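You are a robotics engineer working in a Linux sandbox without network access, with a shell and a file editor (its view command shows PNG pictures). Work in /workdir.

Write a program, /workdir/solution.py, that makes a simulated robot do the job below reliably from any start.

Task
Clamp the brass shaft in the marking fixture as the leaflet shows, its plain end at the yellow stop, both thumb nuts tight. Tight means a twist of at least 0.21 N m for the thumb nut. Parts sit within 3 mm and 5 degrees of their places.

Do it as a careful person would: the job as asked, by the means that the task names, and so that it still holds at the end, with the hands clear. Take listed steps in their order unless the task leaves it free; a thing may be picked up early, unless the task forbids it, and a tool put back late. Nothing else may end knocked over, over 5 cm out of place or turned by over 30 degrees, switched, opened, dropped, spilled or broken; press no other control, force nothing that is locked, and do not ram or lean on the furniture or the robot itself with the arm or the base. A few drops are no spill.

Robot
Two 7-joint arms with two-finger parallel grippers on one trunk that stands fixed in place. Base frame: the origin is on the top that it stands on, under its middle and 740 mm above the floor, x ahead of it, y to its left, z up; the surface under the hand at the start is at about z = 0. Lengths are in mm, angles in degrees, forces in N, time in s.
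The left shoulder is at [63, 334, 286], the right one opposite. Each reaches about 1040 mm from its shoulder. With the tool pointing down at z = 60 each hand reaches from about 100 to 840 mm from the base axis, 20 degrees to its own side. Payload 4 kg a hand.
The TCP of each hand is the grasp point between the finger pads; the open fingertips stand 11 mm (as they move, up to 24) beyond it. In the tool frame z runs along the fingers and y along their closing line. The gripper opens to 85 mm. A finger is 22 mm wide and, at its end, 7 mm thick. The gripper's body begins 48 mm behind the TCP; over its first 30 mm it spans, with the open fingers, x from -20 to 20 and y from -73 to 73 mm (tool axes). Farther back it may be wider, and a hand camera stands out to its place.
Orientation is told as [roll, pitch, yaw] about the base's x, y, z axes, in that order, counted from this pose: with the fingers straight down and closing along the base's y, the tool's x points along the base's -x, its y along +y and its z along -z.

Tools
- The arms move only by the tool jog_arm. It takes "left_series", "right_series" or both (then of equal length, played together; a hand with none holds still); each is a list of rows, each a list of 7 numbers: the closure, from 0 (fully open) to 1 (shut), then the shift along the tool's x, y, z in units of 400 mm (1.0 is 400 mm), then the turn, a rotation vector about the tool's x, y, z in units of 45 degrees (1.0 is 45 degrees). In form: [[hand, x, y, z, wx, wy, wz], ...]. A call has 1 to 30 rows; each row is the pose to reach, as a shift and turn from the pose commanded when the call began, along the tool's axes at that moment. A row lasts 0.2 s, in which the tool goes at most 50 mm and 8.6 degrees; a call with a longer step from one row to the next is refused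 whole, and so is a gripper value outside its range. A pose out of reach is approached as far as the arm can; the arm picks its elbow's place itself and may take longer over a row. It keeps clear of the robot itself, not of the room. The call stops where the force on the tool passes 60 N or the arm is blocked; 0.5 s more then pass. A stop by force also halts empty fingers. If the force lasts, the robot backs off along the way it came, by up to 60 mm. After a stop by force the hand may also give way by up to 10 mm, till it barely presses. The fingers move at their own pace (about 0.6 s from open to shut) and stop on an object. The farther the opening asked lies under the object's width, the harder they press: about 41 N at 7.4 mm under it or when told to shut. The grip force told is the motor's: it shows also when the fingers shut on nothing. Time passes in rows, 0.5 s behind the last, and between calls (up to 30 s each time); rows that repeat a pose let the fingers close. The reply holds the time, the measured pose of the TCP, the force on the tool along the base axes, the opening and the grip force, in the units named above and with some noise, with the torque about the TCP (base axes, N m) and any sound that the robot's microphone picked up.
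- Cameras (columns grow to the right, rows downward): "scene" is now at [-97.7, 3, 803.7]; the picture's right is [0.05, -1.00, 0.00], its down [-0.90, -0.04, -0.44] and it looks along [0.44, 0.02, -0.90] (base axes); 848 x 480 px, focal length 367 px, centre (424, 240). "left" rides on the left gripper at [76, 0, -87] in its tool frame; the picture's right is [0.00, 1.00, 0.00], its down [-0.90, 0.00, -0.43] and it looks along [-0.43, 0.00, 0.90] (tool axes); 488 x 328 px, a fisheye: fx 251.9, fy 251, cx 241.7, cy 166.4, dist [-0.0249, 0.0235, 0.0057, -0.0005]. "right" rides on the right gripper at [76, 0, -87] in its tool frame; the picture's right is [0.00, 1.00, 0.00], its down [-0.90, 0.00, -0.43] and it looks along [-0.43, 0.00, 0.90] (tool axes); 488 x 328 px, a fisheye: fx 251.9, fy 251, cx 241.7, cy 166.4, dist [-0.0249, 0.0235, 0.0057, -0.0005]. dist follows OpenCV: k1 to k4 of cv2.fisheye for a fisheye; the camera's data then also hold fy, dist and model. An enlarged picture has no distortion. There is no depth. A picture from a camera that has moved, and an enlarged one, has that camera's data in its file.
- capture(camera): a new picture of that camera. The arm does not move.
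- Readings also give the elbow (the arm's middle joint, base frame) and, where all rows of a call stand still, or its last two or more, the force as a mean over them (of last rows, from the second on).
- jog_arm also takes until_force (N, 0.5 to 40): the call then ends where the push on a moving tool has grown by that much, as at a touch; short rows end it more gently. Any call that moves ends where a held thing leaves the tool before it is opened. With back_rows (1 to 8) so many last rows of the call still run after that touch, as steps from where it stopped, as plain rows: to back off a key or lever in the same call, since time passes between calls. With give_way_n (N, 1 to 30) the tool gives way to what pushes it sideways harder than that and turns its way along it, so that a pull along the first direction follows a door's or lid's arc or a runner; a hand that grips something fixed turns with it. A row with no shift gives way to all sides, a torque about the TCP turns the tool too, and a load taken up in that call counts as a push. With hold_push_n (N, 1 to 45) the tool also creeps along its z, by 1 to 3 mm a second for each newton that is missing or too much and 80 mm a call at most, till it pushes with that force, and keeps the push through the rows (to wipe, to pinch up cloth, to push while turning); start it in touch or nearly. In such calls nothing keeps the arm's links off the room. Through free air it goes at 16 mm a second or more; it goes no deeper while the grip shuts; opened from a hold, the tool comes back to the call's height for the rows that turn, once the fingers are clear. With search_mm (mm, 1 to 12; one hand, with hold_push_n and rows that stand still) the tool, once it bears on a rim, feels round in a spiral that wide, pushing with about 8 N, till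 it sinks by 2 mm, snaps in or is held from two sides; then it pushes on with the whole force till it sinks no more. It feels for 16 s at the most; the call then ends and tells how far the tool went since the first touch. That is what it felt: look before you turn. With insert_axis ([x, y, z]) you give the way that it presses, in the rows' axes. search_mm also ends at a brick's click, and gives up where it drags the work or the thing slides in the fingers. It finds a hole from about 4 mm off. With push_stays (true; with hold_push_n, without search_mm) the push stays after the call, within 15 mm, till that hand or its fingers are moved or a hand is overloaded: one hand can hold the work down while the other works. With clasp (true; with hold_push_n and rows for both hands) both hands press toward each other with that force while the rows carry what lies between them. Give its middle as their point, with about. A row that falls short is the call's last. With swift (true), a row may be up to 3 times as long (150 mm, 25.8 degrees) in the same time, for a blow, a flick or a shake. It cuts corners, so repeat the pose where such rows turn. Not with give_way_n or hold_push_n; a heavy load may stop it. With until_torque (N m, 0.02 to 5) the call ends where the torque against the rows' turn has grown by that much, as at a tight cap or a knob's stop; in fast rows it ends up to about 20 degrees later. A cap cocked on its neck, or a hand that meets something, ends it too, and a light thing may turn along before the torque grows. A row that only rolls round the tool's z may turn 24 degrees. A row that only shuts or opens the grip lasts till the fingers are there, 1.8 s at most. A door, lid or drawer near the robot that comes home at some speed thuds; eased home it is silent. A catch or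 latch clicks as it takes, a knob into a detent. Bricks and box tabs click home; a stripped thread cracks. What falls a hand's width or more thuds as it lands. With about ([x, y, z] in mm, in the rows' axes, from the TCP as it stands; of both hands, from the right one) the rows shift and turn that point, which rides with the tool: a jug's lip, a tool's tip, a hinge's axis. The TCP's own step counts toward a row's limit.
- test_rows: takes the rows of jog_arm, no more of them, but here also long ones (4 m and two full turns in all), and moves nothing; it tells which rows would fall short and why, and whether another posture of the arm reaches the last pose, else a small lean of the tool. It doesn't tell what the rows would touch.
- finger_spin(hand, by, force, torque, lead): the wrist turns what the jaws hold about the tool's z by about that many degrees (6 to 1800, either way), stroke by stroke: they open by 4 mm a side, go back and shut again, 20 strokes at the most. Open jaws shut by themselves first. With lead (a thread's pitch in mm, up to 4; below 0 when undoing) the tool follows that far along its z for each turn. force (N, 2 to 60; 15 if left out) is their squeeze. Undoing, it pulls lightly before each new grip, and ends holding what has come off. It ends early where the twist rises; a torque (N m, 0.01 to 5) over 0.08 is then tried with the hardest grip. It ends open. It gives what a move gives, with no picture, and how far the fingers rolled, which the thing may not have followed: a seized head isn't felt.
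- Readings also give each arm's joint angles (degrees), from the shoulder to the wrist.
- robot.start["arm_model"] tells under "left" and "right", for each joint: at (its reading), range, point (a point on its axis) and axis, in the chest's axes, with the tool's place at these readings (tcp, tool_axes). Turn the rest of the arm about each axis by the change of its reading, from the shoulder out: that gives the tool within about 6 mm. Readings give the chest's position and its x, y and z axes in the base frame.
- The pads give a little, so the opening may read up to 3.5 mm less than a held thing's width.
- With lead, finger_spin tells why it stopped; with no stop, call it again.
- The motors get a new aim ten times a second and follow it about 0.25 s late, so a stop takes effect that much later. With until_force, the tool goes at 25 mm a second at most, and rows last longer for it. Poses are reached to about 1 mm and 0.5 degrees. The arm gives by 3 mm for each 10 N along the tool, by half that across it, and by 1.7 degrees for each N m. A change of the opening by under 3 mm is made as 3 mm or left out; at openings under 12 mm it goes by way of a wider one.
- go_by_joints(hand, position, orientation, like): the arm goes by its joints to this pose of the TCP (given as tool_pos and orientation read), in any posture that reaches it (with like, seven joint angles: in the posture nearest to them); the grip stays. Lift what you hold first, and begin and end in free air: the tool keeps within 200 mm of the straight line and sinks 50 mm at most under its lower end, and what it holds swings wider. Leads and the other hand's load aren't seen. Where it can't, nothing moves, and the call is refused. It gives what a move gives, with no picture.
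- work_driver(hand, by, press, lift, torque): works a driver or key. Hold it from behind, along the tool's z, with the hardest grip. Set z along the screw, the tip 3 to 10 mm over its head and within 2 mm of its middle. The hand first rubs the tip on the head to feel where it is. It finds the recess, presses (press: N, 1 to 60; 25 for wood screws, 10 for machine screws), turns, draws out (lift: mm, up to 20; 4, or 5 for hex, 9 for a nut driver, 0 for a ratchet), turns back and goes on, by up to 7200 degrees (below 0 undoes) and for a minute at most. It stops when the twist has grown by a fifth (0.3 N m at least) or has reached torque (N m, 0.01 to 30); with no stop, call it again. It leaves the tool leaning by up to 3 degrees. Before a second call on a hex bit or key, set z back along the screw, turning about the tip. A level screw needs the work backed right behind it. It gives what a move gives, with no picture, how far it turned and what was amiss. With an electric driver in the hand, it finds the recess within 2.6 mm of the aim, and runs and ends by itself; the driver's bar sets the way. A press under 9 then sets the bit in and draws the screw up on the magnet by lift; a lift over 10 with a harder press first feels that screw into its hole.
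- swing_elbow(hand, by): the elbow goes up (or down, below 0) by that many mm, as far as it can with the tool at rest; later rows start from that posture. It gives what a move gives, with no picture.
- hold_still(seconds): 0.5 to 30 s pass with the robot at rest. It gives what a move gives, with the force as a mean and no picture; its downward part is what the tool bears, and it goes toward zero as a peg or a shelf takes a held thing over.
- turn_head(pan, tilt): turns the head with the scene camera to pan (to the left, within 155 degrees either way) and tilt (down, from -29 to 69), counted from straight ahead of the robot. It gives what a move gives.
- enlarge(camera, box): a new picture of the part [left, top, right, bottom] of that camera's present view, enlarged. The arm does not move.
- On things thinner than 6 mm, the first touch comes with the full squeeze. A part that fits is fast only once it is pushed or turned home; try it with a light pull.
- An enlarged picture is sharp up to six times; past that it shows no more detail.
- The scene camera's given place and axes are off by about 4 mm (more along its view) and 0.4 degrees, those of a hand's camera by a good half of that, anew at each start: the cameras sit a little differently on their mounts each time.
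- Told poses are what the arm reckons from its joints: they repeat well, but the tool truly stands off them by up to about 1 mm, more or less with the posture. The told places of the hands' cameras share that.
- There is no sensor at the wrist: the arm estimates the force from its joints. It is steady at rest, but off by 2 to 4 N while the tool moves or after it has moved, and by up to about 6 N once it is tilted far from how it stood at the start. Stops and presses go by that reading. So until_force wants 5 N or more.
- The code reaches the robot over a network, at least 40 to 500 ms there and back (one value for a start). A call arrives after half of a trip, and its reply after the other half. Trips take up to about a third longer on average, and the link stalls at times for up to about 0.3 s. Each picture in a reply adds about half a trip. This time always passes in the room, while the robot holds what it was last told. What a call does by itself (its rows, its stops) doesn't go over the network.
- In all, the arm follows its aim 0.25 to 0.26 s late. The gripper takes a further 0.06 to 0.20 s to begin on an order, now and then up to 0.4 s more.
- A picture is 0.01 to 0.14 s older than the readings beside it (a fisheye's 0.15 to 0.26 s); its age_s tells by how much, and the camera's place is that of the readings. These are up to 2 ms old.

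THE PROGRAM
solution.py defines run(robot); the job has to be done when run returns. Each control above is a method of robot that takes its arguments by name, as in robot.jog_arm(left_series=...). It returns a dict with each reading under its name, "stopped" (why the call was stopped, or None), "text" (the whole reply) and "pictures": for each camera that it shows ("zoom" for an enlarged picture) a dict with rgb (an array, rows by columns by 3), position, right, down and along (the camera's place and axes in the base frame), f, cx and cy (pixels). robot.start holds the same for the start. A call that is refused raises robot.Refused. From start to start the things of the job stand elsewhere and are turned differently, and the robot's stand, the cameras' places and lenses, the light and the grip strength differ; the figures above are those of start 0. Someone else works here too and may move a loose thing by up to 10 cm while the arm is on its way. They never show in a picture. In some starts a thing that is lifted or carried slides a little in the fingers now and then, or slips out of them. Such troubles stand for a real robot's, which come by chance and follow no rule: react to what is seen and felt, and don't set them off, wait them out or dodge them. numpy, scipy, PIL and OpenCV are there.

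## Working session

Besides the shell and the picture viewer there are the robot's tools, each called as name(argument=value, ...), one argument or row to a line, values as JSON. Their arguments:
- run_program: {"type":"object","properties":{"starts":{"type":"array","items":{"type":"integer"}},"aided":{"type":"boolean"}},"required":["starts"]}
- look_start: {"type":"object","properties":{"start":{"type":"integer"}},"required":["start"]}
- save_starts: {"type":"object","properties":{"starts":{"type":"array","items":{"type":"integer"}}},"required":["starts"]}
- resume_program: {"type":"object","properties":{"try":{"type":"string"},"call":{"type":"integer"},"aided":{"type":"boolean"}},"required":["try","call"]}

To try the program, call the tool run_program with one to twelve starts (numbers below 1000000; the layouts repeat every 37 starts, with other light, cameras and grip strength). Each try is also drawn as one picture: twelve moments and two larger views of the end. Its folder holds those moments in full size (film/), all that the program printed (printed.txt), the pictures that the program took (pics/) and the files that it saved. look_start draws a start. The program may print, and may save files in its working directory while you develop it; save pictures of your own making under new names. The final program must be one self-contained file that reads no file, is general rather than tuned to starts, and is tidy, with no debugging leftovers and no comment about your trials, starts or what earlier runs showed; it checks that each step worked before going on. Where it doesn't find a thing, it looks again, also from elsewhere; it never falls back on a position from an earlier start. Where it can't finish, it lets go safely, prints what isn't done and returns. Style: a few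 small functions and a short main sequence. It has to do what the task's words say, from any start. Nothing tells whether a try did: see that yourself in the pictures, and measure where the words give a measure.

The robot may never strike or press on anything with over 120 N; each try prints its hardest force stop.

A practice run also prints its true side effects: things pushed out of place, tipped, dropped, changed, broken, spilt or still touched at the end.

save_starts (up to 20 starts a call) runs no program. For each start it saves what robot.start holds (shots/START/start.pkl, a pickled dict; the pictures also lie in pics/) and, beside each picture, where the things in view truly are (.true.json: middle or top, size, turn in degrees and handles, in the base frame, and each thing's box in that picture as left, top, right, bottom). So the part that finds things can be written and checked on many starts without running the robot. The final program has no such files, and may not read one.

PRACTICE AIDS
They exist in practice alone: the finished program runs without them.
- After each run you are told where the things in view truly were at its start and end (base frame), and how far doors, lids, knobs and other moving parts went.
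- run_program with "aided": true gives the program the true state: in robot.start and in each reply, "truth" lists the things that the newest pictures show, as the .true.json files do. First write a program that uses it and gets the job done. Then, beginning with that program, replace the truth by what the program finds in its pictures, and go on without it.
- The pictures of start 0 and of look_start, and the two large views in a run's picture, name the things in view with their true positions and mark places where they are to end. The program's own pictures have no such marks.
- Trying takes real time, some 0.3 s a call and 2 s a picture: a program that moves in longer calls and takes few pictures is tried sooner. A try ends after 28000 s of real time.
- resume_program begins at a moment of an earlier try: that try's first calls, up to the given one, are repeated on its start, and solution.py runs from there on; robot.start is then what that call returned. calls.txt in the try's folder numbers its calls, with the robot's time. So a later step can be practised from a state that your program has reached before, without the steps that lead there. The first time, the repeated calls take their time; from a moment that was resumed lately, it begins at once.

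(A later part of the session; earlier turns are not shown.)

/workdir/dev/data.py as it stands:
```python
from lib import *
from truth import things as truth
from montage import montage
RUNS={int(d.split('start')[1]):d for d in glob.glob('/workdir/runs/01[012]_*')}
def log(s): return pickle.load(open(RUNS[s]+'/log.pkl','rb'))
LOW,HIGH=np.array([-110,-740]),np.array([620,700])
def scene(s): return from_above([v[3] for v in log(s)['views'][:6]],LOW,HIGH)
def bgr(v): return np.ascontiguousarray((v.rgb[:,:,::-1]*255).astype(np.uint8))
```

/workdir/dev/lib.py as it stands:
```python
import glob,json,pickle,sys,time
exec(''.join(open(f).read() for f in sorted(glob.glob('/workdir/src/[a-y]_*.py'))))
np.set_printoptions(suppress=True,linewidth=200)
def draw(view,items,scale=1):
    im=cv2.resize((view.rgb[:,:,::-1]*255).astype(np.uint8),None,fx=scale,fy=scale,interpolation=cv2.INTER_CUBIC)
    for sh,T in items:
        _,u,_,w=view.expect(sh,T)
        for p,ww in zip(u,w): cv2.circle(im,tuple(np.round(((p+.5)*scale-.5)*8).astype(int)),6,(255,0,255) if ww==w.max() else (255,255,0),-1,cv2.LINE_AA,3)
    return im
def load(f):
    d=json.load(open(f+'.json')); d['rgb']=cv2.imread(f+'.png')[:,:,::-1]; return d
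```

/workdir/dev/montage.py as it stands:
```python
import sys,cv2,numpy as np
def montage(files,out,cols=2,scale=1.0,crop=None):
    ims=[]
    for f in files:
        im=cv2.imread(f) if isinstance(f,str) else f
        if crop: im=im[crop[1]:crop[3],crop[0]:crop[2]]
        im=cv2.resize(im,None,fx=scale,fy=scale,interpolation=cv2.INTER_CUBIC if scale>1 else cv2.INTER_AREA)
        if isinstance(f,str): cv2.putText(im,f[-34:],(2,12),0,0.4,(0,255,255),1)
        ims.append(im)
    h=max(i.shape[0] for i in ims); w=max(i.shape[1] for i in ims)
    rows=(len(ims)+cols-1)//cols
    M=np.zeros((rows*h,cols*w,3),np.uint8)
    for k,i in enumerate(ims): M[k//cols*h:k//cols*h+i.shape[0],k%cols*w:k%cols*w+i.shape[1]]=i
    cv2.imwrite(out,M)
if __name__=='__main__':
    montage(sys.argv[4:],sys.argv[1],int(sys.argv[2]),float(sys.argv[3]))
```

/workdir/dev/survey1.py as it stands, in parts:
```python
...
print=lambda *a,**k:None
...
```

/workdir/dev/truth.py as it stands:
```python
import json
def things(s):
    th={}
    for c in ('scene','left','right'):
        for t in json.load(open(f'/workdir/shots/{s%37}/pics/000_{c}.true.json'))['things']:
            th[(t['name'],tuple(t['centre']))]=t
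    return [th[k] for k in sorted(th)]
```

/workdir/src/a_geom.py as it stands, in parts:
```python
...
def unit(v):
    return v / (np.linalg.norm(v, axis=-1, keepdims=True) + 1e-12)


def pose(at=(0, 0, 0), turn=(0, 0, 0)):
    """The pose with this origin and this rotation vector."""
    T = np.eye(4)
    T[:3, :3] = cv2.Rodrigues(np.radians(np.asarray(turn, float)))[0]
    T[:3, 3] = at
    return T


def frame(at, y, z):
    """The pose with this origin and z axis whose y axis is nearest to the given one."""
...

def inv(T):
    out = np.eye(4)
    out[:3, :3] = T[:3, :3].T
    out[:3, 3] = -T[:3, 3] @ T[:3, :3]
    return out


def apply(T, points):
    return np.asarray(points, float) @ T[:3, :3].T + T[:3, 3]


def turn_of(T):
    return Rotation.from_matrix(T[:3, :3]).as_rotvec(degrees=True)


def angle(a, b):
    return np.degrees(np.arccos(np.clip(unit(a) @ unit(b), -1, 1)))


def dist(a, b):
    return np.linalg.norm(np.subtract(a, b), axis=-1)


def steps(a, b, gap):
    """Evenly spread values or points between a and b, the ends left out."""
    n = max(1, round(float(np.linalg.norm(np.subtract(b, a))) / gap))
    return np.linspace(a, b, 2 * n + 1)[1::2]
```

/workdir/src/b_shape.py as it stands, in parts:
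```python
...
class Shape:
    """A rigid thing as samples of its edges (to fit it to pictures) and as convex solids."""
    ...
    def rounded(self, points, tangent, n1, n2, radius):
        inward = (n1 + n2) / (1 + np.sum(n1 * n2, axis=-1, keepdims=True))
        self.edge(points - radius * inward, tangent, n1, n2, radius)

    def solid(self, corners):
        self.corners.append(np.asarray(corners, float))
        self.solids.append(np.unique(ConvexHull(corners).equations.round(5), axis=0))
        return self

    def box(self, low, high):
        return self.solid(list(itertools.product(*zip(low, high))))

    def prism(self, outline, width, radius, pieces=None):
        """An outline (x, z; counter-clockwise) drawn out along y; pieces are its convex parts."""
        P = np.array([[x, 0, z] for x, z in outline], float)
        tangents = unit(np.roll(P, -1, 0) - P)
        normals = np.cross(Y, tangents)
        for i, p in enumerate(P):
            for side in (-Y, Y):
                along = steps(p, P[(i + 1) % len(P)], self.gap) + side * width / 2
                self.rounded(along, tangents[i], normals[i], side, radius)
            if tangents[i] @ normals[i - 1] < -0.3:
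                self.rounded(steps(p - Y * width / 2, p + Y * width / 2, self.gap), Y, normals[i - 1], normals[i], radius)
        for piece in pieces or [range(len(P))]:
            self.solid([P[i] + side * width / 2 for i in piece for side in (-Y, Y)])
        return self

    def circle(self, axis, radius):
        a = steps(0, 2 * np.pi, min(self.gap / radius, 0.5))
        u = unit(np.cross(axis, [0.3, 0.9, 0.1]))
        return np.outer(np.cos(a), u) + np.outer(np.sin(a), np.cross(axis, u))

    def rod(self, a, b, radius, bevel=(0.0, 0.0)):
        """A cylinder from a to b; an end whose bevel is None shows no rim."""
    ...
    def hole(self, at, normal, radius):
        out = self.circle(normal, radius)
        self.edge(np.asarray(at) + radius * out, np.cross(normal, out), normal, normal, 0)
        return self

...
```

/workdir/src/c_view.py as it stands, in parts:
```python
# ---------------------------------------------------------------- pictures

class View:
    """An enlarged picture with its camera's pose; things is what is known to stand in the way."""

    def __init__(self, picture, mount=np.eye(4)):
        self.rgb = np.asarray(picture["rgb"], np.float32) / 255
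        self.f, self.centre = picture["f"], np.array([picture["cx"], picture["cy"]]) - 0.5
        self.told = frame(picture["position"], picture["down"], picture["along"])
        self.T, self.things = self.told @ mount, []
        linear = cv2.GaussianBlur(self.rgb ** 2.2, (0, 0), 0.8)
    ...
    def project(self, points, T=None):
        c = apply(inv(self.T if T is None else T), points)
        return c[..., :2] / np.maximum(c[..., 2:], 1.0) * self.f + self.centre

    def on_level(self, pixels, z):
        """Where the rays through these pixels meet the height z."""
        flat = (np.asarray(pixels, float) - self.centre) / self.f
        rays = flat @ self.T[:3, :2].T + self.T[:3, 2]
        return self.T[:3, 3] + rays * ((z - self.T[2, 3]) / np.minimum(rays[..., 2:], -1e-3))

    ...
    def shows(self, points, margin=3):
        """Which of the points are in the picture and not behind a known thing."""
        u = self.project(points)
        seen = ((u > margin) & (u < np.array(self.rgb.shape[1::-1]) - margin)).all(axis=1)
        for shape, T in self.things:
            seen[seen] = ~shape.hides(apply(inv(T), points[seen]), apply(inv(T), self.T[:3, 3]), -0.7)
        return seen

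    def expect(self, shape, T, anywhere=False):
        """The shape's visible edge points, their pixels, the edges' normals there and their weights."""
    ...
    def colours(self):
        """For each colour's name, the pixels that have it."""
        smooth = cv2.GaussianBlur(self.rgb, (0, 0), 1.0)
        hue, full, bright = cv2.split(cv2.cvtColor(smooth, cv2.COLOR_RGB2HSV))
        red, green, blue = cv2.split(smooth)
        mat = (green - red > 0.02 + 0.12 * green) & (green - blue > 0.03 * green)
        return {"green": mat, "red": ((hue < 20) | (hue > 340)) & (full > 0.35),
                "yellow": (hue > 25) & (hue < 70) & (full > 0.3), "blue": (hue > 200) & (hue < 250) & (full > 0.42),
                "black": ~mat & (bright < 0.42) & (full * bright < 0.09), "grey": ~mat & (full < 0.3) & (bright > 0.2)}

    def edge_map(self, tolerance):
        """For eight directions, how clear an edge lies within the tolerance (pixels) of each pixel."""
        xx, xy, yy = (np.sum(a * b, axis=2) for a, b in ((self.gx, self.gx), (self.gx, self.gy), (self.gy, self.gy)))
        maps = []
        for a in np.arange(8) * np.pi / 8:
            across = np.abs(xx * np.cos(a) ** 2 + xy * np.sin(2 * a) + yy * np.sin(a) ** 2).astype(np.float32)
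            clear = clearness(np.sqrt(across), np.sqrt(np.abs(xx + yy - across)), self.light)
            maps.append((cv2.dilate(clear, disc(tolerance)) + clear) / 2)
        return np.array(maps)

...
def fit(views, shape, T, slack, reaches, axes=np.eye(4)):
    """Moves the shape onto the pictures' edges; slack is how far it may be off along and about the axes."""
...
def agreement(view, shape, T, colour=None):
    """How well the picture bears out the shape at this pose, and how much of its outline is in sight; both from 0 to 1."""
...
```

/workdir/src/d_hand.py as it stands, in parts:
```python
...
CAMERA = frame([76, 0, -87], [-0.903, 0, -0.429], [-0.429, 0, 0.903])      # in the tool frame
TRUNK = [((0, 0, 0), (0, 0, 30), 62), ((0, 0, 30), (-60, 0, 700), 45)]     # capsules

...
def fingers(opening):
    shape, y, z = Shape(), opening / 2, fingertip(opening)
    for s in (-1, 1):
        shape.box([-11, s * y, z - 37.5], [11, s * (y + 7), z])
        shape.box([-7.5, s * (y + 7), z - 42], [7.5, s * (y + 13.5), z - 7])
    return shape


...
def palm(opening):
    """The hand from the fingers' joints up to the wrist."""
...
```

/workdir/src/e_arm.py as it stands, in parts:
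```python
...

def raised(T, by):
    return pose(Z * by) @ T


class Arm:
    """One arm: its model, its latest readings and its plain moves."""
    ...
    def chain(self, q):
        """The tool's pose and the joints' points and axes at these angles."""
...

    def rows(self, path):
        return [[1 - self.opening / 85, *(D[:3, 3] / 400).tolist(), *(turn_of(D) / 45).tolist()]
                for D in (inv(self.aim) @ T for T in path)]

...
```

View /tmp/a.png

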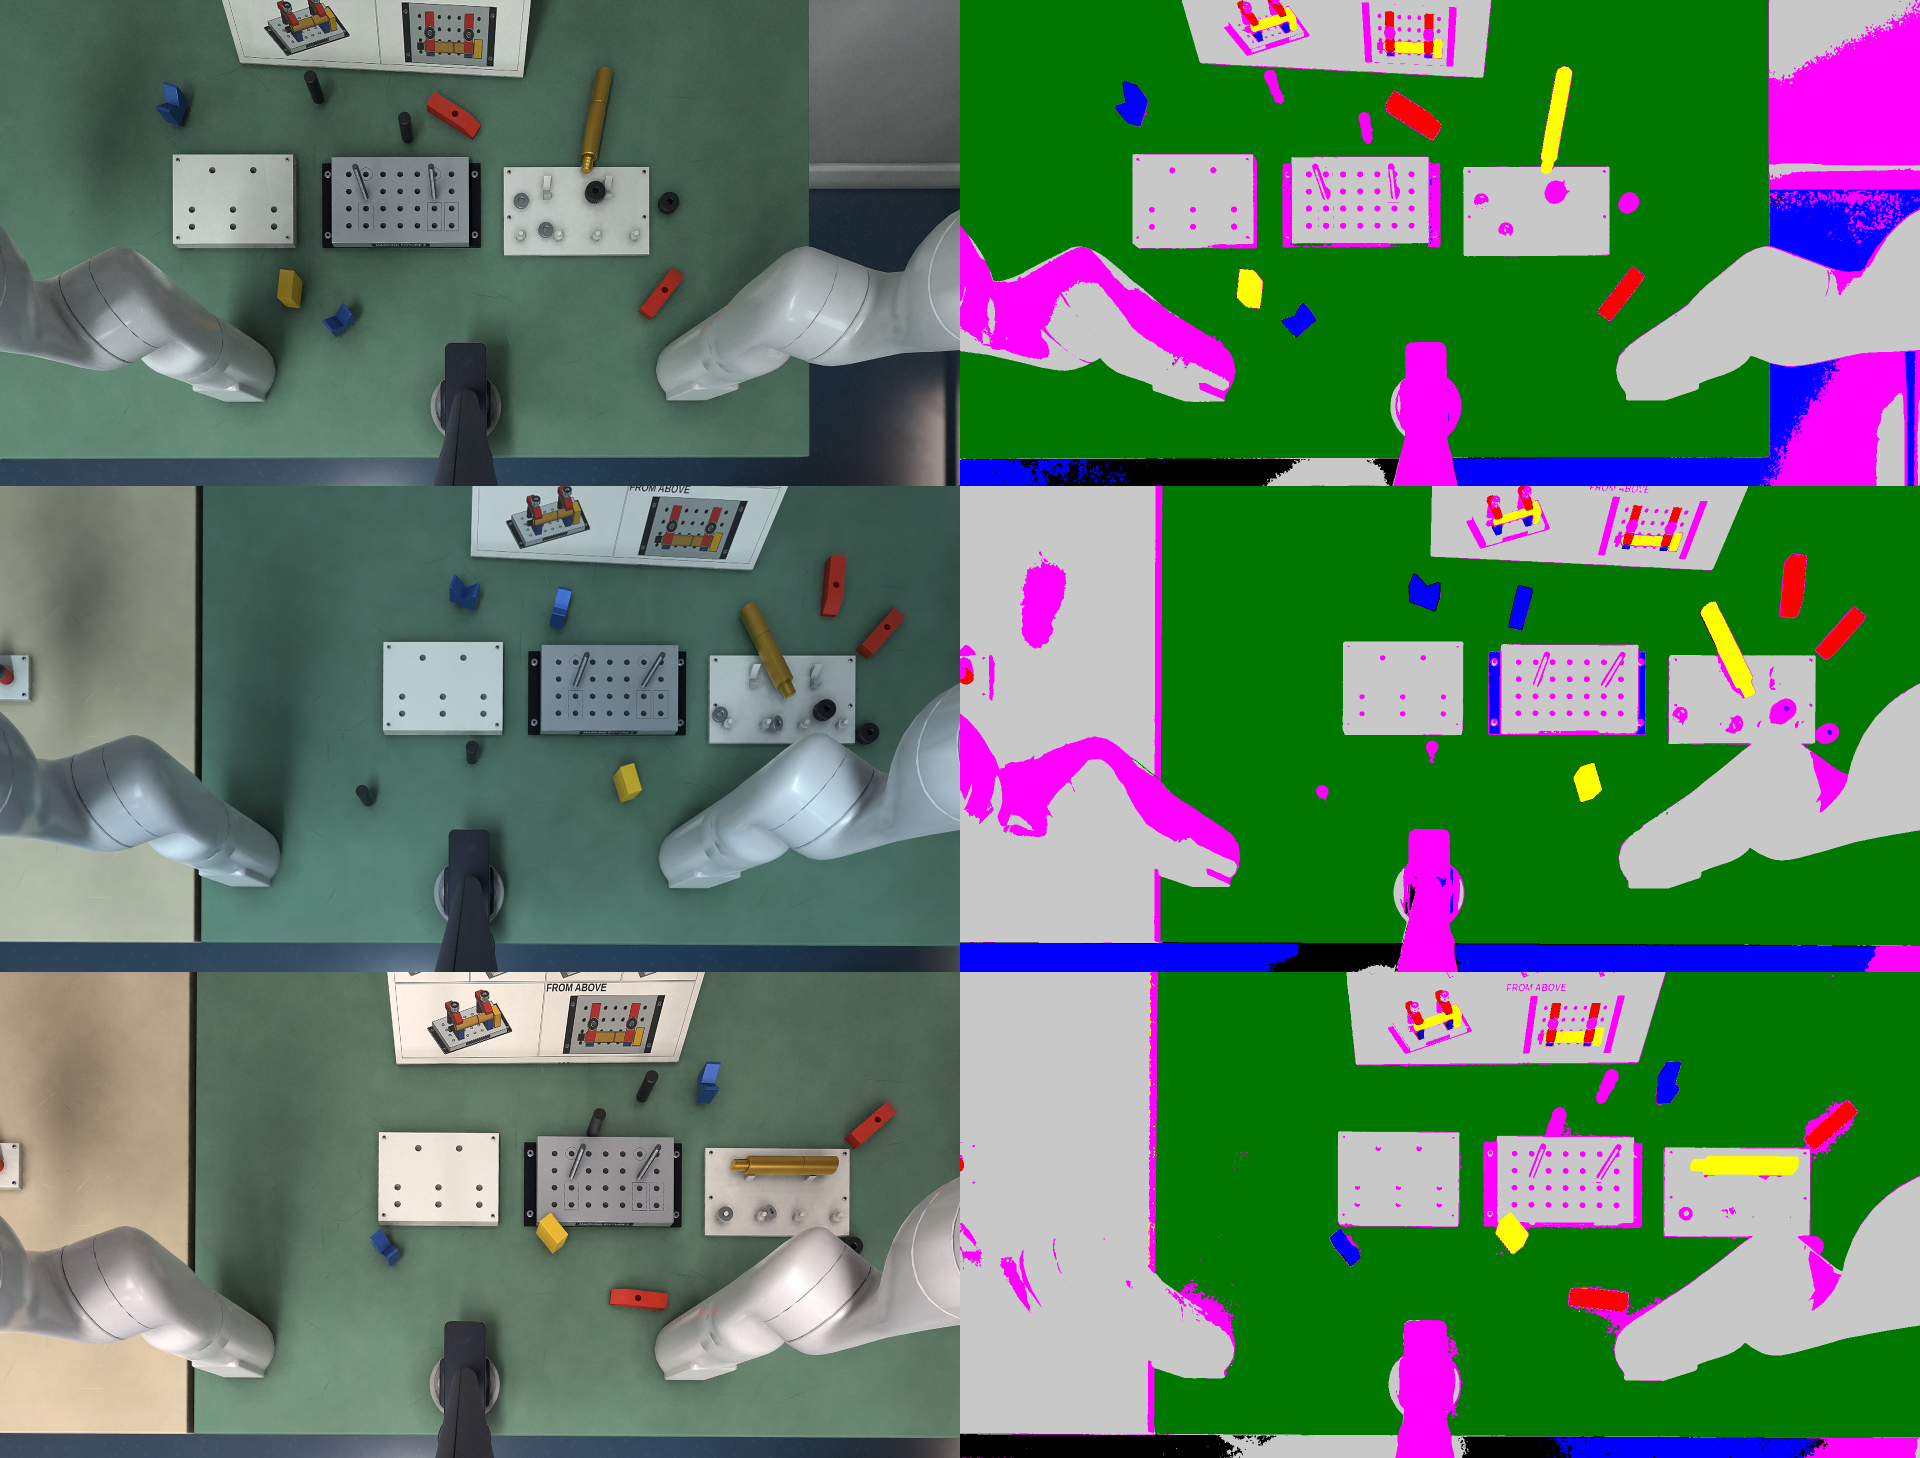

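```bash
cd /workdir; cat > /tmp/t.py <<'E'
import sys; sys.path.insert(0,'/workdir/dev')
from data import *
rows=[]
for s in RUNS:
    for i,(cam,q,T,p) in enumerate(log(s)['views']):
        if i not in(1,7,8,11): continue
        rgb=cv2.GaussianBlur(p['rgb'].astype(np.float32)/255,(0,0),1); r,g,b=cv2.split(rgb)
        m=(g>1.12*r)&(g>1.0*b)&(g>.12)
        c=np.median(rgb[m],axis=0); w=np.median(rgb[(g>np.percentile(g,97))],axis=0)
        rows.append([s,i,m.mean(),c[1],c[0]/c[1],c[2]/c[1],w[0]/w[1],w[2]/w[1]])
rows=np.array(rows); print(np.percentile(rows[:,2:],[0,5,50,95,100],axis=0).round(2))
print(np.corrcoef(rows[:,4],rows[:,6])[0,1],np.corrcoef(rows[:,5],rows[:,7])[0,1])
print(np.percentile(rows[:,4]/rows[:,6],[0,5,50,95,100]).round(2),np.percentile(rows[:,5]/rows[:,7],[0,5,50,95,100]).round(2))
E
python3 /tmp/t.py
cat > /tmp/t.py <<'E'
import sys; sys.path.insert(0,'/workdir/dev')
from data import *
v=scene(35); im=bgr(v)
u=v.project(np.array([[300,450,0],[110,-300,0]],float)).astype(int)
c=im[u[0,1]:u[1,1],u[0,0]:u[1,0]]; cv2.imwrite('/tmp/a.png',cv2.resize(c,None,fx=1.9,fy=1.9,interpolation=cv2.INTER_CUBIC)); print(u)
E
python3 /tmp/t.py
```

```text
[[0.16 0.28 0.67 0.78 0.89 0.89]
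 [0.37 0.3  0.7  0.82 0.91 0.94]
 [0.58 0.36 0.73 0.87 0.97 0.99]
 [0.74 0.45 0.77 0.91 1.02 1.06]
 [0.83 0.53 0.82 0.93 1.05 1.11]]
0.7775326508502365 0.8179205446992774
[0.7  0.73 0.76 0.78 0.82] [0.81 0.83 0.88 0.89 0.91]
[[ 332  426]
 [1332  679]]
```

View /tmp/a.png

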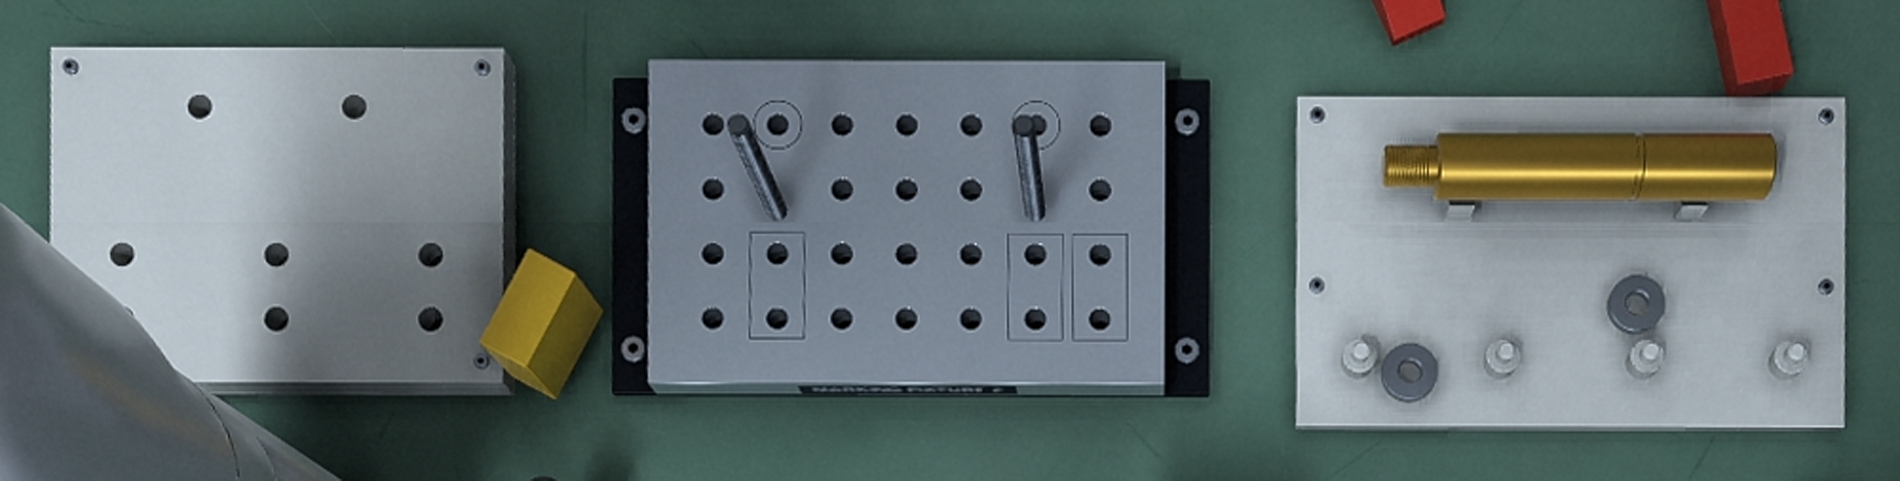

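```bash
cd /workdir; python3 - <<'E'
s=open('src/c_view.py').read()
a=s.index('        smooth = cv2.GaussianBlur(self.rgb, (0, 0), 1.0)'); b=s.index('    def edge_map')
s=s[:a]+'''        smooth = cv2.GaussianBlur(self.rgb, (0, 0), 1.0)
        red, green, blue = cv2.split(smooth)
        mat = (green > 1.15 * red) & (green > blue) & (green > 0.12)
        if mat.mean() > 0.05:
            smooth *= np.float32(MAT) / np.median(smooth[mat], axis=0)
        hue, full, bright = cv2.split(cv2.cvtColor(smooth, cv2.COLOR_RGB2HSV))
        mat = (hue > 90) & (hue < 185) & (full > 0.15)
        return {"green": mat, "red": ((hue < 20) | (hue > 340)) & (full > 0.3),
                "yellow": (hue > 25) & (hue < 70) & (full > 0.25), "blue": (hue > 200) & (hue < 250) & (full > 0.35),
                "black": (bright < np.where(mat, 0.17, 0.42)) & (full * bright < 0.08), "grey": ~mat & (full < 0.3) & (bright > 0.17)}

'''+s[b:]
s=s.replace('''class View:''','''MAT = (0.27, 0.36, 0.313)      # the mat's colour in white light


class View:''').replace('pictures\n\nMAT','pictures\n\nMAT')
open('src/c_view.py','w').write(s)
E
cat > src/d_things.py <<'E'
# ---------------------------------------------------------------- the things of the job

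def slab(x, y, low, high):
    return [(-x / 2, low), (x / 2, low), (x / 2, high), (-x / 2, high)], y, 0.5


def pinned(shape, *xs):
    for x in xs:
        shape.rod([x, 0, -10], [x, 0, 0], 4, (1, None))
    return shape


def ring(radius, height, bevel):
    return Shape(1.2).rod([0, 0, 0], [0, 0, height], radius, (bevel, bevel)).hole([0, 0, height], Z, 4.9).hole([0, 0, 0], -Z, 4.9)


def plate_shape():
    shape = Shape().prism(*slab(125, 200, -14, 0)).prism(*slab(125, 233, -18, -14))
    for x, y in itertools.product((-37.5, -12.5, 12.5, 37.5), range(-75, 76, 25)):
        if (x, abs(y)) != (12.5, 50):
            shape.hole([x, y, 0], Z, 4.25)
    return shape.rod([4.5, -50, 0], [4.5, -50, 77], 4, (None, 1)).rod([4.5, 50, 0], [4.5, 50, 77], 4, (None, 1))


E
cat > /tmp/t.py <<'E'
import sys; sys.path.insert(0,'/workdir/dev')
from data import *
P=plate_shape()
LT=Shape().prism(*slab(131,177,-16,0))
for x,y in [(-40.5,-60),(-40.5,0),(-40.5,60),(-15.5,-60),(-15.5,0),(-15.5,60),(42.5,-30),(42.5,30)]: LT.hole([x,y,0],Z,4.4)
RT=Shape().prism(*slab(130,215,-6,0))
def dense(v,maps,shape,z,yaws,step=2):
    best=(0,None); H,W=maps.shape[1:]
    ys,xs=np.mgrid[60:H-60:step,60:W-60:step]
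    for yaw in yaws:
        T=pose([250,0,z],yaw*Z); p,u,n,w=v.expect(shape,T,True); k=np.abs(p[:,2])<1; p,u,n,w=p[k][::2],u[k][::2],n[k][::2],w[k][::2]
        d=np.round(u-v.project(T[:3,3])).astype(int); b=np.round(np.arctan2(n[:,1],n[:,0])*8/np.pi).astype(int)%8
        M=np.pad(maps,((0,0),(200,200),(200,200)))
        sc=sum(M[bb,260+dy:H+140+dy:step,260+dx:W+140+dx:step] for bb,(dx,dy) in zip(b,d))/len(b)
        i=np.unravel_index(sc.argmax(),sc.shape)
        if sc[i]>best[0]: best=(sc[i],pose(v.on_level([xs[i],ys[i]],z),yaw*Z))
    return best
ims=[]
for s in sorted(RUNS):
    t=time.time(); v=scene(s); maps=v.edge_map(2); out=[]; items=[]
    for sh,z in((P,18),(LT,16),(RT,6)):
        sc,T=dense(v,maps,sh,z,[0]); T=fit([v],sh,T,[10,10,.1,.1,.1,5],(4,3,2,1,1)); out.append((sc,T)); items.append((sh,T))
    T=out[0][1]
    print(s,T[:2,3].round(1),turn_of(T)[2].round(1),*[f'{sc:.2f} {(inv(T)@U)[:2,3].round(1)} {turn_of(inv(T)@U)[2]:.1f}' for sc,U in out],round(time.time()-t,1))
    if s==35:
        im=draw(v,items); u=v.project(np.array([[300,450,0],[110,-300,0]],float)).astype(int)
        cv2.imwrite('/tmp/a.png',cv2.resize(im[u[0,1]:u[1,1],u[0,0]:u[1,0]],None,fx=1.9,fy=1.9,interpolation=cv2.INTER_CUBIC))
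E
python3 /tmp/t.py
```

```text
0 [310.4  97.6] 0.2 0.91 [0. 0.] 0.0 0.94 [  3.7 246. ] -0.1 0.87 [ -10.4 -261. ] -0.2 1.1
1 [ 310.7 -204.3] -0.1 0.90 [0. 0.] 0.0 0.92 [  3.4 245. ] 0.0 0.85 [ -10.3 -258.3] -0.1 0.9
2 [251.1  47.4] 0.3 0.90 [0. 0.] 0.0 0.91 [  3.2 243.4] -0.1 0.93 [ -10.2 -258.8] 0.1 0.9
4 [ 247.  -153.5] 0.3 0.91 [0. 0.] 0.0 0.89 [  3.1 245. ] 0.1 0.80 [ 3.8 -8.6] -0.1 0.8
5 [259.3 -56.2] -0.0 0.92 [0. 0.] 0.0 0.93 [  3.2 244.9] -0.0 0.90 [ -10.2 -259.8] 0.0 0.7
7 [ 307.8 -209.8] -0.2 0.90 [0. 0.] 0.0 0.94 [  2.9 244.7] 0.0 0.80 [ 4.7 -9.5] -0.0 0.8
9 [ 299.5 -204. ] -0.4 0.90 [0. 0.] 0.0 0.93 [  3.4 245.3] -0.0 0.89 [ -10.5 -258.8] -0.0 0.7
11 [306.6  90.9] 0.0 0.90 [0. 0.] 0.0 0.90 [  3.1 244.7] -0.1 0.86 [ -10. -260.] -0.1 0.8
13 [ 306.1 -201.3] -0.3 0.86 [0. 0.] 0.0 0.95 [  2.8 246.1] 0.2 0.89 [  -9.6 -260.1] 0.2 0.8
14 [ 303.1 -195.5] -0.5 0.88 [0. 0.] 0.0 0.90 [  3.4 246.6] 0.1 0.85 [ 5.6 -8.7] -0.0 0.9
15 [255.   49.8] -0.0 0.86 [0. 0.] 0.0 0.93 [  3.4 246.6] -0.0 0.90 [ -10.3 -261. ] -0.1 0.7
16 [203.   -0.8] -0.2 0.93 [0. 0.] 0.0 0.94 [  3.2 245.5] 0.0 0.91 [ -10.1 -259.7] 0.0 0.8
20 [253.1  -5. ] -0.2 0.93 [0. 0.] 0.0 0.89 [  3.4 243.6] -0.0 0.86 [ -10.2 -258.5] -0.2 0.7
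21 [252.5 -54.5] -0.4 0.91 [0. 0.] 0.0 0.93 [  3.1 244.3] 0.0 0.93 [ -10.4 -259.1] 0.1 0.8
23 [ 302.9 -196.3] 0.1 0.92 [0. 0.] 0.0 0.94 [  3.6 244.9] -0.0 0.79 [ -10.4 -258.4] 0.1 0.8
24 [ 257.7 -155.4] -0.1 0.92 [0. 0.] 0.0 0.94 [  3.3 244.4] 0.0 0.79 [ 4.  -8.8] -0.0 0.8
25 [ 303.1 -214.3] -0.4 0.87 [0. 0.] 0.0 0.91 [  2.8 245.8] 0.0 0.82 [ 5.  -9.4] 0.0 0.9
26 [ 249.8 -154. ] 0.2 0.92 [0. 0.] 0.0 0.92 [  3.2 244.4] -0.0 0.82 [ 3.9 -8.8] -0.1 0.9
27 [305.4 190.1] -0.5 0.90 [0. 0.] 0.0 0.92 [  3.2 244.3] -0.1 0.89 [ -10.1 -260.2] -0.0 0.9
29 [ 305.1 -211.9] -0.5 0.86 [0. 0.] 0.0 0.94 [  2.7 246.6] 0.1 0.84 [ 5.6 -9. ] 0.1 0.9
30 [249.  36.] 0.2 0.93 [0. 0.] 0.0 0.87 [  3.1 244. ] -0.1 0.85 [ -10.1 -260.2] 0.0 0.9
33 [302.  195.1] 0.6 0.88 [0. 0.] 0.0 0.93 [  3.3 245. ] -0.1 0.89 [ -10.1 -260.8] -0.1 0.8
34 [253.  -52.3] 0.3 0.93 [0. 0.] 0.0 0.92 [  3.4 243.7] -0.1 0.93 [ -10.5 -258.7] 0.0 0.9
35 [205.7  91.2] -0.2 0.92 [0. 0.] 0.0 0.79 [  2.8 244. ] 0.3 0.94 [ -10.  -259.2] 0.0 0.9
```

```bash
cd /workdir; git init -q 2>/dev/null; mv src/d_hand.py src/e_hand.py; mv src/e_arm.py src/f_arm.py
cat > src/d_things.py <<'E'
# ---------------------------------------------------------------- the things of the job

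def slab(x, y, low, high):
    return [(x[0], low), (x[1], low), (x[1], high), (x[0], high)], y


def pinned(shape, *xs):
    for x in xs:
        shape.rod([x, 0, -10], [x, 0, 0], 4, (1, None))
    return shape


def ring(radius, height, bevel):
    return Shape(1.2).rod([0, 0, 0], [0, 0, height], radius, (bevel, bevel)).hole([0, 0, height], Z, 4.9).hole([0, 0, 0], -Z, 4.9)


def plate_shape():
    shape = Shape().prism(*slab((-62.5, 62.5), (-100, 100), -14, 0)).prism(*slab((-62.5, 62.5), (-116.5, 116.5), -18, -14))
    for x, y in itertools.product((-37.5, -12.5, 12.5, 37.5), range(-75, 76, 25)):
        if (x, abs(y)) != (12.5, 50):
            shape.hole([x, y, 0], Z, 4.25)
    return shape.rod([4.5, -50, 0], [4.5, -50, 77], 4, (None, 1)).rod([4.5, 50, 0], [4.5, 50, 77], 4, (None, 1))


def trays_shape():
    shape = Shape(5).prism(*slab((-62.5, 68.5), (156.5, 333.5), -18, -2)).prism(*slab((-75, 55), (-367, -152), -18, -12))
    for y in (-176, -232, -288, -344):
        shape.rod([-50, y, -12], [-50, y, -2.5], 7).rod([-50, y, -2.5], [-50, y, 10], 3.7)
    for y in (-217, -307):
        shape.prism([(5, -12), (35, -12), (35, -1), (20, -12 + 0.1), (5, -1)], (y - 5, y + 5), 0.5, [(0, 3, 4), (1, 2, 3)])
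    return shape


PLATE, TRAYS = plate_shape(), trays_shape()         # both from the middle of the plate's top
PLATE_HEIGHT = 18
LEAFLET = Shape(10).prism([(0, 0), (193, 0), (96, 265)], (-210, 210))     # from the middle of its front foot


class Kind:
    """A sort of part. Rests: how it can lie, as a tilt and the span of turns that differ; the first is as in the fixture."""

    def __init__(self, name, colour, shape, rests, seats):
        self.name, self.colour, self.shape, self.seats = name, colour, shape, seats
        corners = np.vstack(shape.corners)
        self.size = dist(corners, shape.middle).max()
        self.rests, self.poses = [], []
        for tilt, span in rests:
            T = pose(turn=tilt) @ pose(-shape.middle)
            self.rests.append(raised(T, -apply(T, corners)[:, 2].min()))
            self.poses += [pose(turn=Z * a) @ self.rests[-1] for a in np.arange(0, span, 200 / self.size)]


BLOCK_RESTS = [((0, 0, 0), 180), ((90, 0, 0), 360), ((0, 90, 0), 360), ((180, 0, 0), 180)]
RING_RESTS = [((0, 0, 0), 1), ((25, 0, 0), 360), ((90, 0, 0), 180)]
VEE_OUTLINE = [(-20, 0), (20, 0), (20, 30.5), (16, 30.5), (0, 14.5), (-16, 30.5), (-20, 30.5)]
STRAP_OUTLINE = [(-38, 0), (43, 0), (43, 15), (-20, 15), (-38, 6)]

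STOP = Kind("end stop", "yellow", pinned(Shape().prism(*slab((-20, 20), (-10, 10), 0, 40.5), 1.0), -12.5, 12.5),
            BLOCK_RESTS, [(-25, -75, 0)])
VEE = Kind("vee block", "blue", pinned(Shape().prism(VEE_OUTLINE, (-10, 10), 0.7, [(0, 1, 2, 3, 4), (0, 1, 4, 5, 6)]), -12.5, 12.5),
           BLOCK_RESTS, [(-25, -50, 0), (-25, 50, 0)])
POST = Kind("heel post", "black", pinned(Shape(1.5).rod([0, 0, 0], [0, 0, 43.5], 9, (1, 1)), 0),
            [((0, 0, 0), 1), ((90, 0, 0), 360), ((180, 0, 0), 1)], [(37.5, -50, 0), (37.5, 50, 0)])
SHAFT = Kind("shaft", "yellow", Shape().rod([0, -65, 0], [0, 61, 0], 12, (0.8, 0.8)).rod([0, 61, 0], [0, 82.5, 0], 7.5, (None, 0.8)),
             [((0, 0, 0), 360)], [(-25, 0, 31.5)])
STRAP = Kind("strap", "red", Shape().prism(STRAP_OUTLINE, (-11, 11)).hole([0, 0, 15], Z, 5).hole([0, 0, 0], -Z, 5),
             [((0, 0, 0), 360), ((0, 90, 0), 0), ((90, 0, 0), 360), ((-90, 0, 0), 360), ((180, 0, 0), 360)],
             [(4.5, -50, 43.5), (4.5, 50, 43.5)])
WASHER = Kind("washer", "grey", ring(11, 5, 0.3), RING_RESTS, [(4.5, -50, 58.5), (4.5, 50, 58.5)])
NUT = Kind("thumb nut", "black", ring(14, 15, 0.7), RING_RESTS, [(4.5, -50, 63.5), (4.5, 50, 63.5)])
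KINDS = [STOP, VEE, POST, SHAFT, STRAP, WASHER, NUT]        # in the leaflet's order


# ---------------------------------------------------------------- finding things

def outline_scores(view, maps, shape, T, anchor, spots):
    """How well the shape's outline would lie on edges with its anchor moved to each of these pixels."""
    _, u, normals, weights = (a[::max(1, len(a) // 70)] for a in view.expect(shape, T, anywhere=True))
    x, y = np.round(u - view.project(anchor)).astype(int).T
    direction = np.round(np.arctan2(normals[:, 1], normals[:, 0]) * 8 / np.pi).astype(int) % 8
    _, rows, columns = maps.shape
    index = ((direction * rows + y) * columns + x)[:, None] + spots @ [1, columns]
    return np.float32(weights / weights.sum()) @ maps.take(index, mode="clip")


def spots_of(view, colour, half, gap):
    """Pixels, about a gap apart, round which a square of this half width (mm) mostly has the colour."""
    grain = view.T[2, 3] / view.f
    stride, side = max(1, round(gap / grain)), 2 * round(half / grain) + 1
    share = cv2.blur(view.colours[colour].astype(np.float32), (side, side))
    return np.argwhere(share[::stride, ::stride] > 0.45)[:, ::-1] * stride


def find_plate(view):
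    """The plate's pose; the trays beside it tell its two ends apart."""
    maps, spots = view.edge_map(3), spots_of(view, "grey", 50, 3)
    guesses = []
    for turn in range(-90, 90, 3):
        T = pose([*view.on_level(np.median(spots, axis=0), PLATE_HEIGHT)], Z * turn)
        scores = outline_scores(view, maps, PLATE, T, T[:3, 3], spots)
        guesses.append((scores.max(), turn, *view.on_level(spots[scores.argmax()], PLATE_HEIGHT)))
    fits = [fit([view], PLATE, pose(at, Z * (turn + half)), [10, 10, 0.1, 0.1, 0.1, 5], (6, 4, 3, 2, 1))
            for _, turn, *at in sorted(guesses)[-4:] for half in (0, 180)]
    return max(fits, key=lambda T: agreement(view, PLATE, T)[0] + agreement(view, TRAYS, T)[0])


def find_mat(view):
    """The corners of the green mat."""
    green = cv2.morphologyEx(view.colours["green"].astype(np.uint8), cv2.MORPH_OPEN, np.ones((41, 41)))
    return view.on_level(cv2.convexHull(cv2.findNonZero(green))[:, 0], 0)[:, :2]


def on_mat(mat, places, margin=0.0):
    planes = ConvexHull(mat).equations
    return (places[..., :2] @ planes[:, :2].T + planes[:, 2] < -margin).all(axis=-1)


def find_leaflet(view, plate, mat):
    """The pose of the leaflet that stands behind the plate, from the two corners of its foot."""
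    paper = cv2.morphologyEx(view.colours["grey"].astype(np.uint8), cv2.MORPH_OPEN, np.ones((7, 7)))
    places = view.on_level(np.argwhere(paper[::2, ::2])[:, ::-1] * 2, 0)
    places = places[on_mat(mat, places, 10) & view.shows(places)]
    x, y, _ = apply(inv(plate), places).T
    left, right = (places[np.argmax(np.where((x > 110) & (np.abs(y) < 420), side * y - 1.5 * x, -1e6))] for side in (1, -1))
    return fit([view], LEAFLET, frame((left + right) / 2, left - right, Z), [10, 10, 0.1, 0.1, 0.1, 3], (10, 6, 4, 2))


def search(view, kind, ground, wanted):
    """Poses, with their scores, at which the picture shows parts of this kind; wanted picks the places to search."""
    spots = spots_of(view, kind.colour, 8, 1.5)
    spots = spots[wanted(view.on_level(spots, 15))]
    spots = spots[view.shows(view.on_level(spots, 15))]
    if not len(spots):
        return []
    places = view.on_level(spots, 15)
    maps, scores = view.edge_map(1.2 / view.grain(places[0])), np.zeros((len(kind.poses), len(spots)), np.float32)

    def put(rest, spot):
        height = apply(rest, kind.shape.middle)[2]
        level = ground(view.on_level(spot, height + 8))
        return pose(view.on_level(spot, level + height) - Z * height) @ rest
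    cells = np.unique((places[:, :2] - places[:, :2].min(axis=0)) // 90, axis=0, return_inverse=True)[1].ravel()
    for cell, (i, rest) in itertools.product(np.unique(cells), enumerate(kind.poses)):
        T = put(rest, spots[cells == cell].mean(axis=0))
        scores[i, cells == cell] = outline_scores(view, maps, kind.shape, T, apply(T, kind.shape.middle), spots[cells == cell])
    found = []
    while len(found) < len(kind.seats) + 3 and scores.max() > 0.3:
        away = dist(places, places[scores.max(axis=0).argmax()])
        near = np.where(away < 0.7 * kind.size, scores, 0)
        tried = []
        for i in np.argsort(-near.max(axis=1)):
            if len(tried) < 5 and all(np.linalg.norm(turn_of(inv(kind.poses[i]) @ kind.poses[j])) > 24 for j in tried):
                tried.append(i)
        fits = [fit([view], kind.shape, put(kind.poses[i], spots[near[i].argmax()]), [5, 5, 4, 4, 4, 10], (3, 3, 2, 2, 1, 1))
                for i in tried]
        found.append(max(((belief([view], kind, T), T) for T in fits), key=lambda f: f[0]))
        scores[:, away < max(13, 0.7 * kind.size)] = 0
    return found


def belief(views, kind, T):
    """How well the pictures bear out a part at this pose; what is mostly out of sight counts for less."""
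    return np.mean([score * min(1, share / 0.6) for score, share in (agreement(v, kind.shape, T, kind.colour) for v in views)])


E
python3 - <<'E'
s=open('src/b_shape.py').read()
a=s.index('    def prism('); b=s.index('    def circle(')
s=s[:a]+'''    def prism(self, outline, ends, radius=0.5, pieces=None):
        """An outline (x, z; counter-clockwise) drawn out between two values of y; pieces are its convex parts."""
        P = np.array([[x, 0, z] for x, z in outline], float)
        tangents = unit(np.roll(P, -1, 0) - P)
        normals = np.cross(Y, tangents)
        for i, p in enumerate(P):
            for side, y in zip((-Y, Y), ends):
                self.rounded(steps(p, P[(i + 1) % len(P)], self.gap) + Y * y, tangents[i], normals[i], side, radius)
            if tangents[i] @ normals[i - 1] < -0.3:
                self.rounded(steps(p + Y * ends[0], p + Y * ends[1], self.gap), Y, normals[i - 1], normals[i], radius)
        for piece in pieces or [range(len(P))]:
            self.solid([P[i] + Y * y for i in piece for y in ends])
        return self

'''+s[b:]
open('src/b_shape.py','w').write(s)
s=open('src/f_arm.py').read()
r='''def raised(T, by):
    return pose(Z * by) @ T


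'''
s=s.replace(r,''); open('src/f_arm.py','w').write(s)
s=open('src/a_geom.py').read(); s=s.replace('def inv(T):',r+'def inv(T):'); open('src/a_geom.py','w').write(s)
s=open('src/e_hand.py').read()
s=s.replace('''TRUNK = [((0, 0, 0), (0, 0, 30), 62), ((0, 0, 30), (-60, 0, 700), 45)]     # capsules''','''TRUNK = Shape(20).rod([0, 0, 0], [0, 0, 65], 53).box([-40, -29, 0], [74, 29, 122]).solid(
    [(x + dx, y, z) for x, z in ((5, 122), (-70, 700)) for dx in (-30, 18) for y in (-20, 20)])''')
open('src/e_hand.py','w').write(s)
s=open('src/f_arm.py').read()
s=s.replace('''    def rows(self''','''    def in_the_way(self):
        """The arm's shapes with their poses, as they hide things from a camera."""
        p = self.chain(self.q)[1]
        limbs = Shape(100).rod(self.foot, self.foot + Z * 345, 54).rod(p[1], p[3], 62).rod(p[3], p[5], 55)
        opening = round(self.width)
        return [(limbs, np.eye(4)), (palm(opening), self.T), (fingers(opening), self.T)]

    def rows(self''')
open('src/f_arm.py','w').write(s)
E
cat >> dev/data.py <<'E'
def arms_at(L,i):
    class R: start=L['start']
    arms=Arm(R,'left'),Arm(R,'right')
    for a,q,T in zip(arms,*L['views'][i][1:3]): a.q,a.T=q,T
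    return arms
def true_plate(T): return pose([round((T[0,3]-5)/50)*50+5,round((T[1,3]-45)/50)*50+45,18])
NAME={'end stop':'end stop','vee block':'vee block','heel post':'heel post','shaft':'turned brass shaft','strap':'clamp strap','washer':'thick washer','thumb nut':'thumb nut'}
def grounder(P):
    def ground(p):
        x,y,_=apply(inv(P),p)
        return 18 if abs(x)<62 and abs(y)<100 else 16 if abs(x-3)<65 and abs(y-245)<88 else 6 if abs(x+10)<65 and abs(y+260)<107 else 0
    return ground
E
cat > dev/det1.py <<'E'
from data import *
for s in map(int,sys.argv[1:]):
    t0=time.time(); L=log(s); v=scene(s); arms=arms_at(L,0)
    v.things=[(TRUNK,np.eye(4))]+[t for a in arms for t in a.in_the_way()]
    P=find_plate(v); t1=time.time()
    S=Shape(); S.edges=np.vstack([PLATE.edges[::2],TRAYS.edges]); S.corners=PLATE.corners+TRAYS.corners; S.solids=PLATE.solids+TRAYS.solids
    P=fit([v],S,P,[10,10,8,.4,.4,1],(4,3,2,1,1)); TP=true_plate(P); v.T=TP@inv(P)@v.T
    mat=find_mat(v); LF=find_leaflet(v,TP,mat); tr=truth(s)
    tl=[t for t in tr if 'leaf' in t['name']][0]
    print(s,'leaflet',(apply(LF,[96,0,133])-tl['centre']).round(),(turn_of(LF)[2]-90-tl['yaw']).round(1),np.round(agreement(v,LEAFLET,LF),2),'plate',np.round(agreement(v,PLATE,TP),2),round(t1-t0,1),round(time.time()-t1,1))
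    v.things.append((LEAFLET,LF)); items=[]
    for k in KINDS:
        t0=time.time(); f=search(v,k,grounder(TP),lambda p:on_mat(mat,p)); out=[]
        for sc,T in sorted(f,key=lambda f:-f[0]):
            c=apply(T,k.shape.middle); t=min((t for t in tr if t['name']==NAME[k.name]),key=lambda t:dist(t['centre'],c))
            if dist(t['centre'],c)<15: out.append(f"{sc:.2f}[{dist(t['centre'],c):.0f}mm T{angle(T[:3,2],Z):.0f}/{t['tilt']}]"); items.append((k.shape,T))
            else: out.append(f"x{sc:.2f}"+(str(c.round()[:2]) if sc>.4 else ''))
        print('   ',k.name,*out,f'{time.time()-t0:.1f}s')
    th=v.things; v.things=[]
    cv2.imwrite(f'/tmp/det{s}.png',draw(v,items+[(PLATE,TP),(TRAYS,TP),(LEAFLET,LF)]+th))
E
cd dev; python3 det1.py 0 25
```

```text
0 leaflet [ 3.  1. -0.] -0.1 [0.73 0.42] plate [0.17 0.05] 4.2 1.6
    end stop 0.86[1mm T1/0] x0.40[ 395. -184.] x0.34 x0.33 2.2s
    vee block 0.69[2mm T2/0] x0.22 x0.21 x0.18 x0.04 2.9s
    heel post 0.75[5mm T1/0] 0.73[8mm T1/0] x0.49[-54.  22.] x0.44[282. 202.] x0.26 2.6s
    shaft 0.60[9mm T0/1] x0.28 x0.20 x0.16 1.9s
    strap 0.81[6mm T3/0] 0.76[4mm T1/0] x0.39 x0.34 x0.32 2.8s
    washer x0.45[-70.  18.] x0.42[-55.  16.] x0.22 x0.07 x0.04 3.3s
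    thumb nut x0.67[ 294. -292.] x0.65[ 308. -186.] x0.43[464. 219.] x0.38 x0.38 2.3s
25 leaflet [ 2.  0. -0.] -0.5 [0.67 0.38] plate [0.59 0.69] 3.6 1.8
    end stop x0.32 x0.28 x0.27 x0.24 1.8s
    vee block 0.74[3mm T1/0] 0.69[1mm T3/0] x0.29 x0.25 x0.23 1.9s
    heel post 0.81[3mm T1/0] 0.76[4mm T2/0] x0.51[319. -92.] x0.40 x0.33 3.0s
    shaft 0.61[11mm T2/0] x0.34 x0.24 1.4s
    strap 0.70[6mm T7/0] x0.35 x0.29 1.5s
    washer 0.65[2mm T2/0] x0.64[ 331. -166.] x0.62[ 311. -255.] x0.59[ 332. -268.] x0.57[ 322. -159.] 3.2s
    thumb nut x0.45[435. -37.] x0.44[346. -93.] x0.40[ 299. -284.] x0.39 x0.39 2.4s
```

```bash
cd /workdir; python3 dev/montage.py /tmp/a.png 1 0.9 /tmp/det0.png /tmp/det25.png
```

```text
(no output)
```

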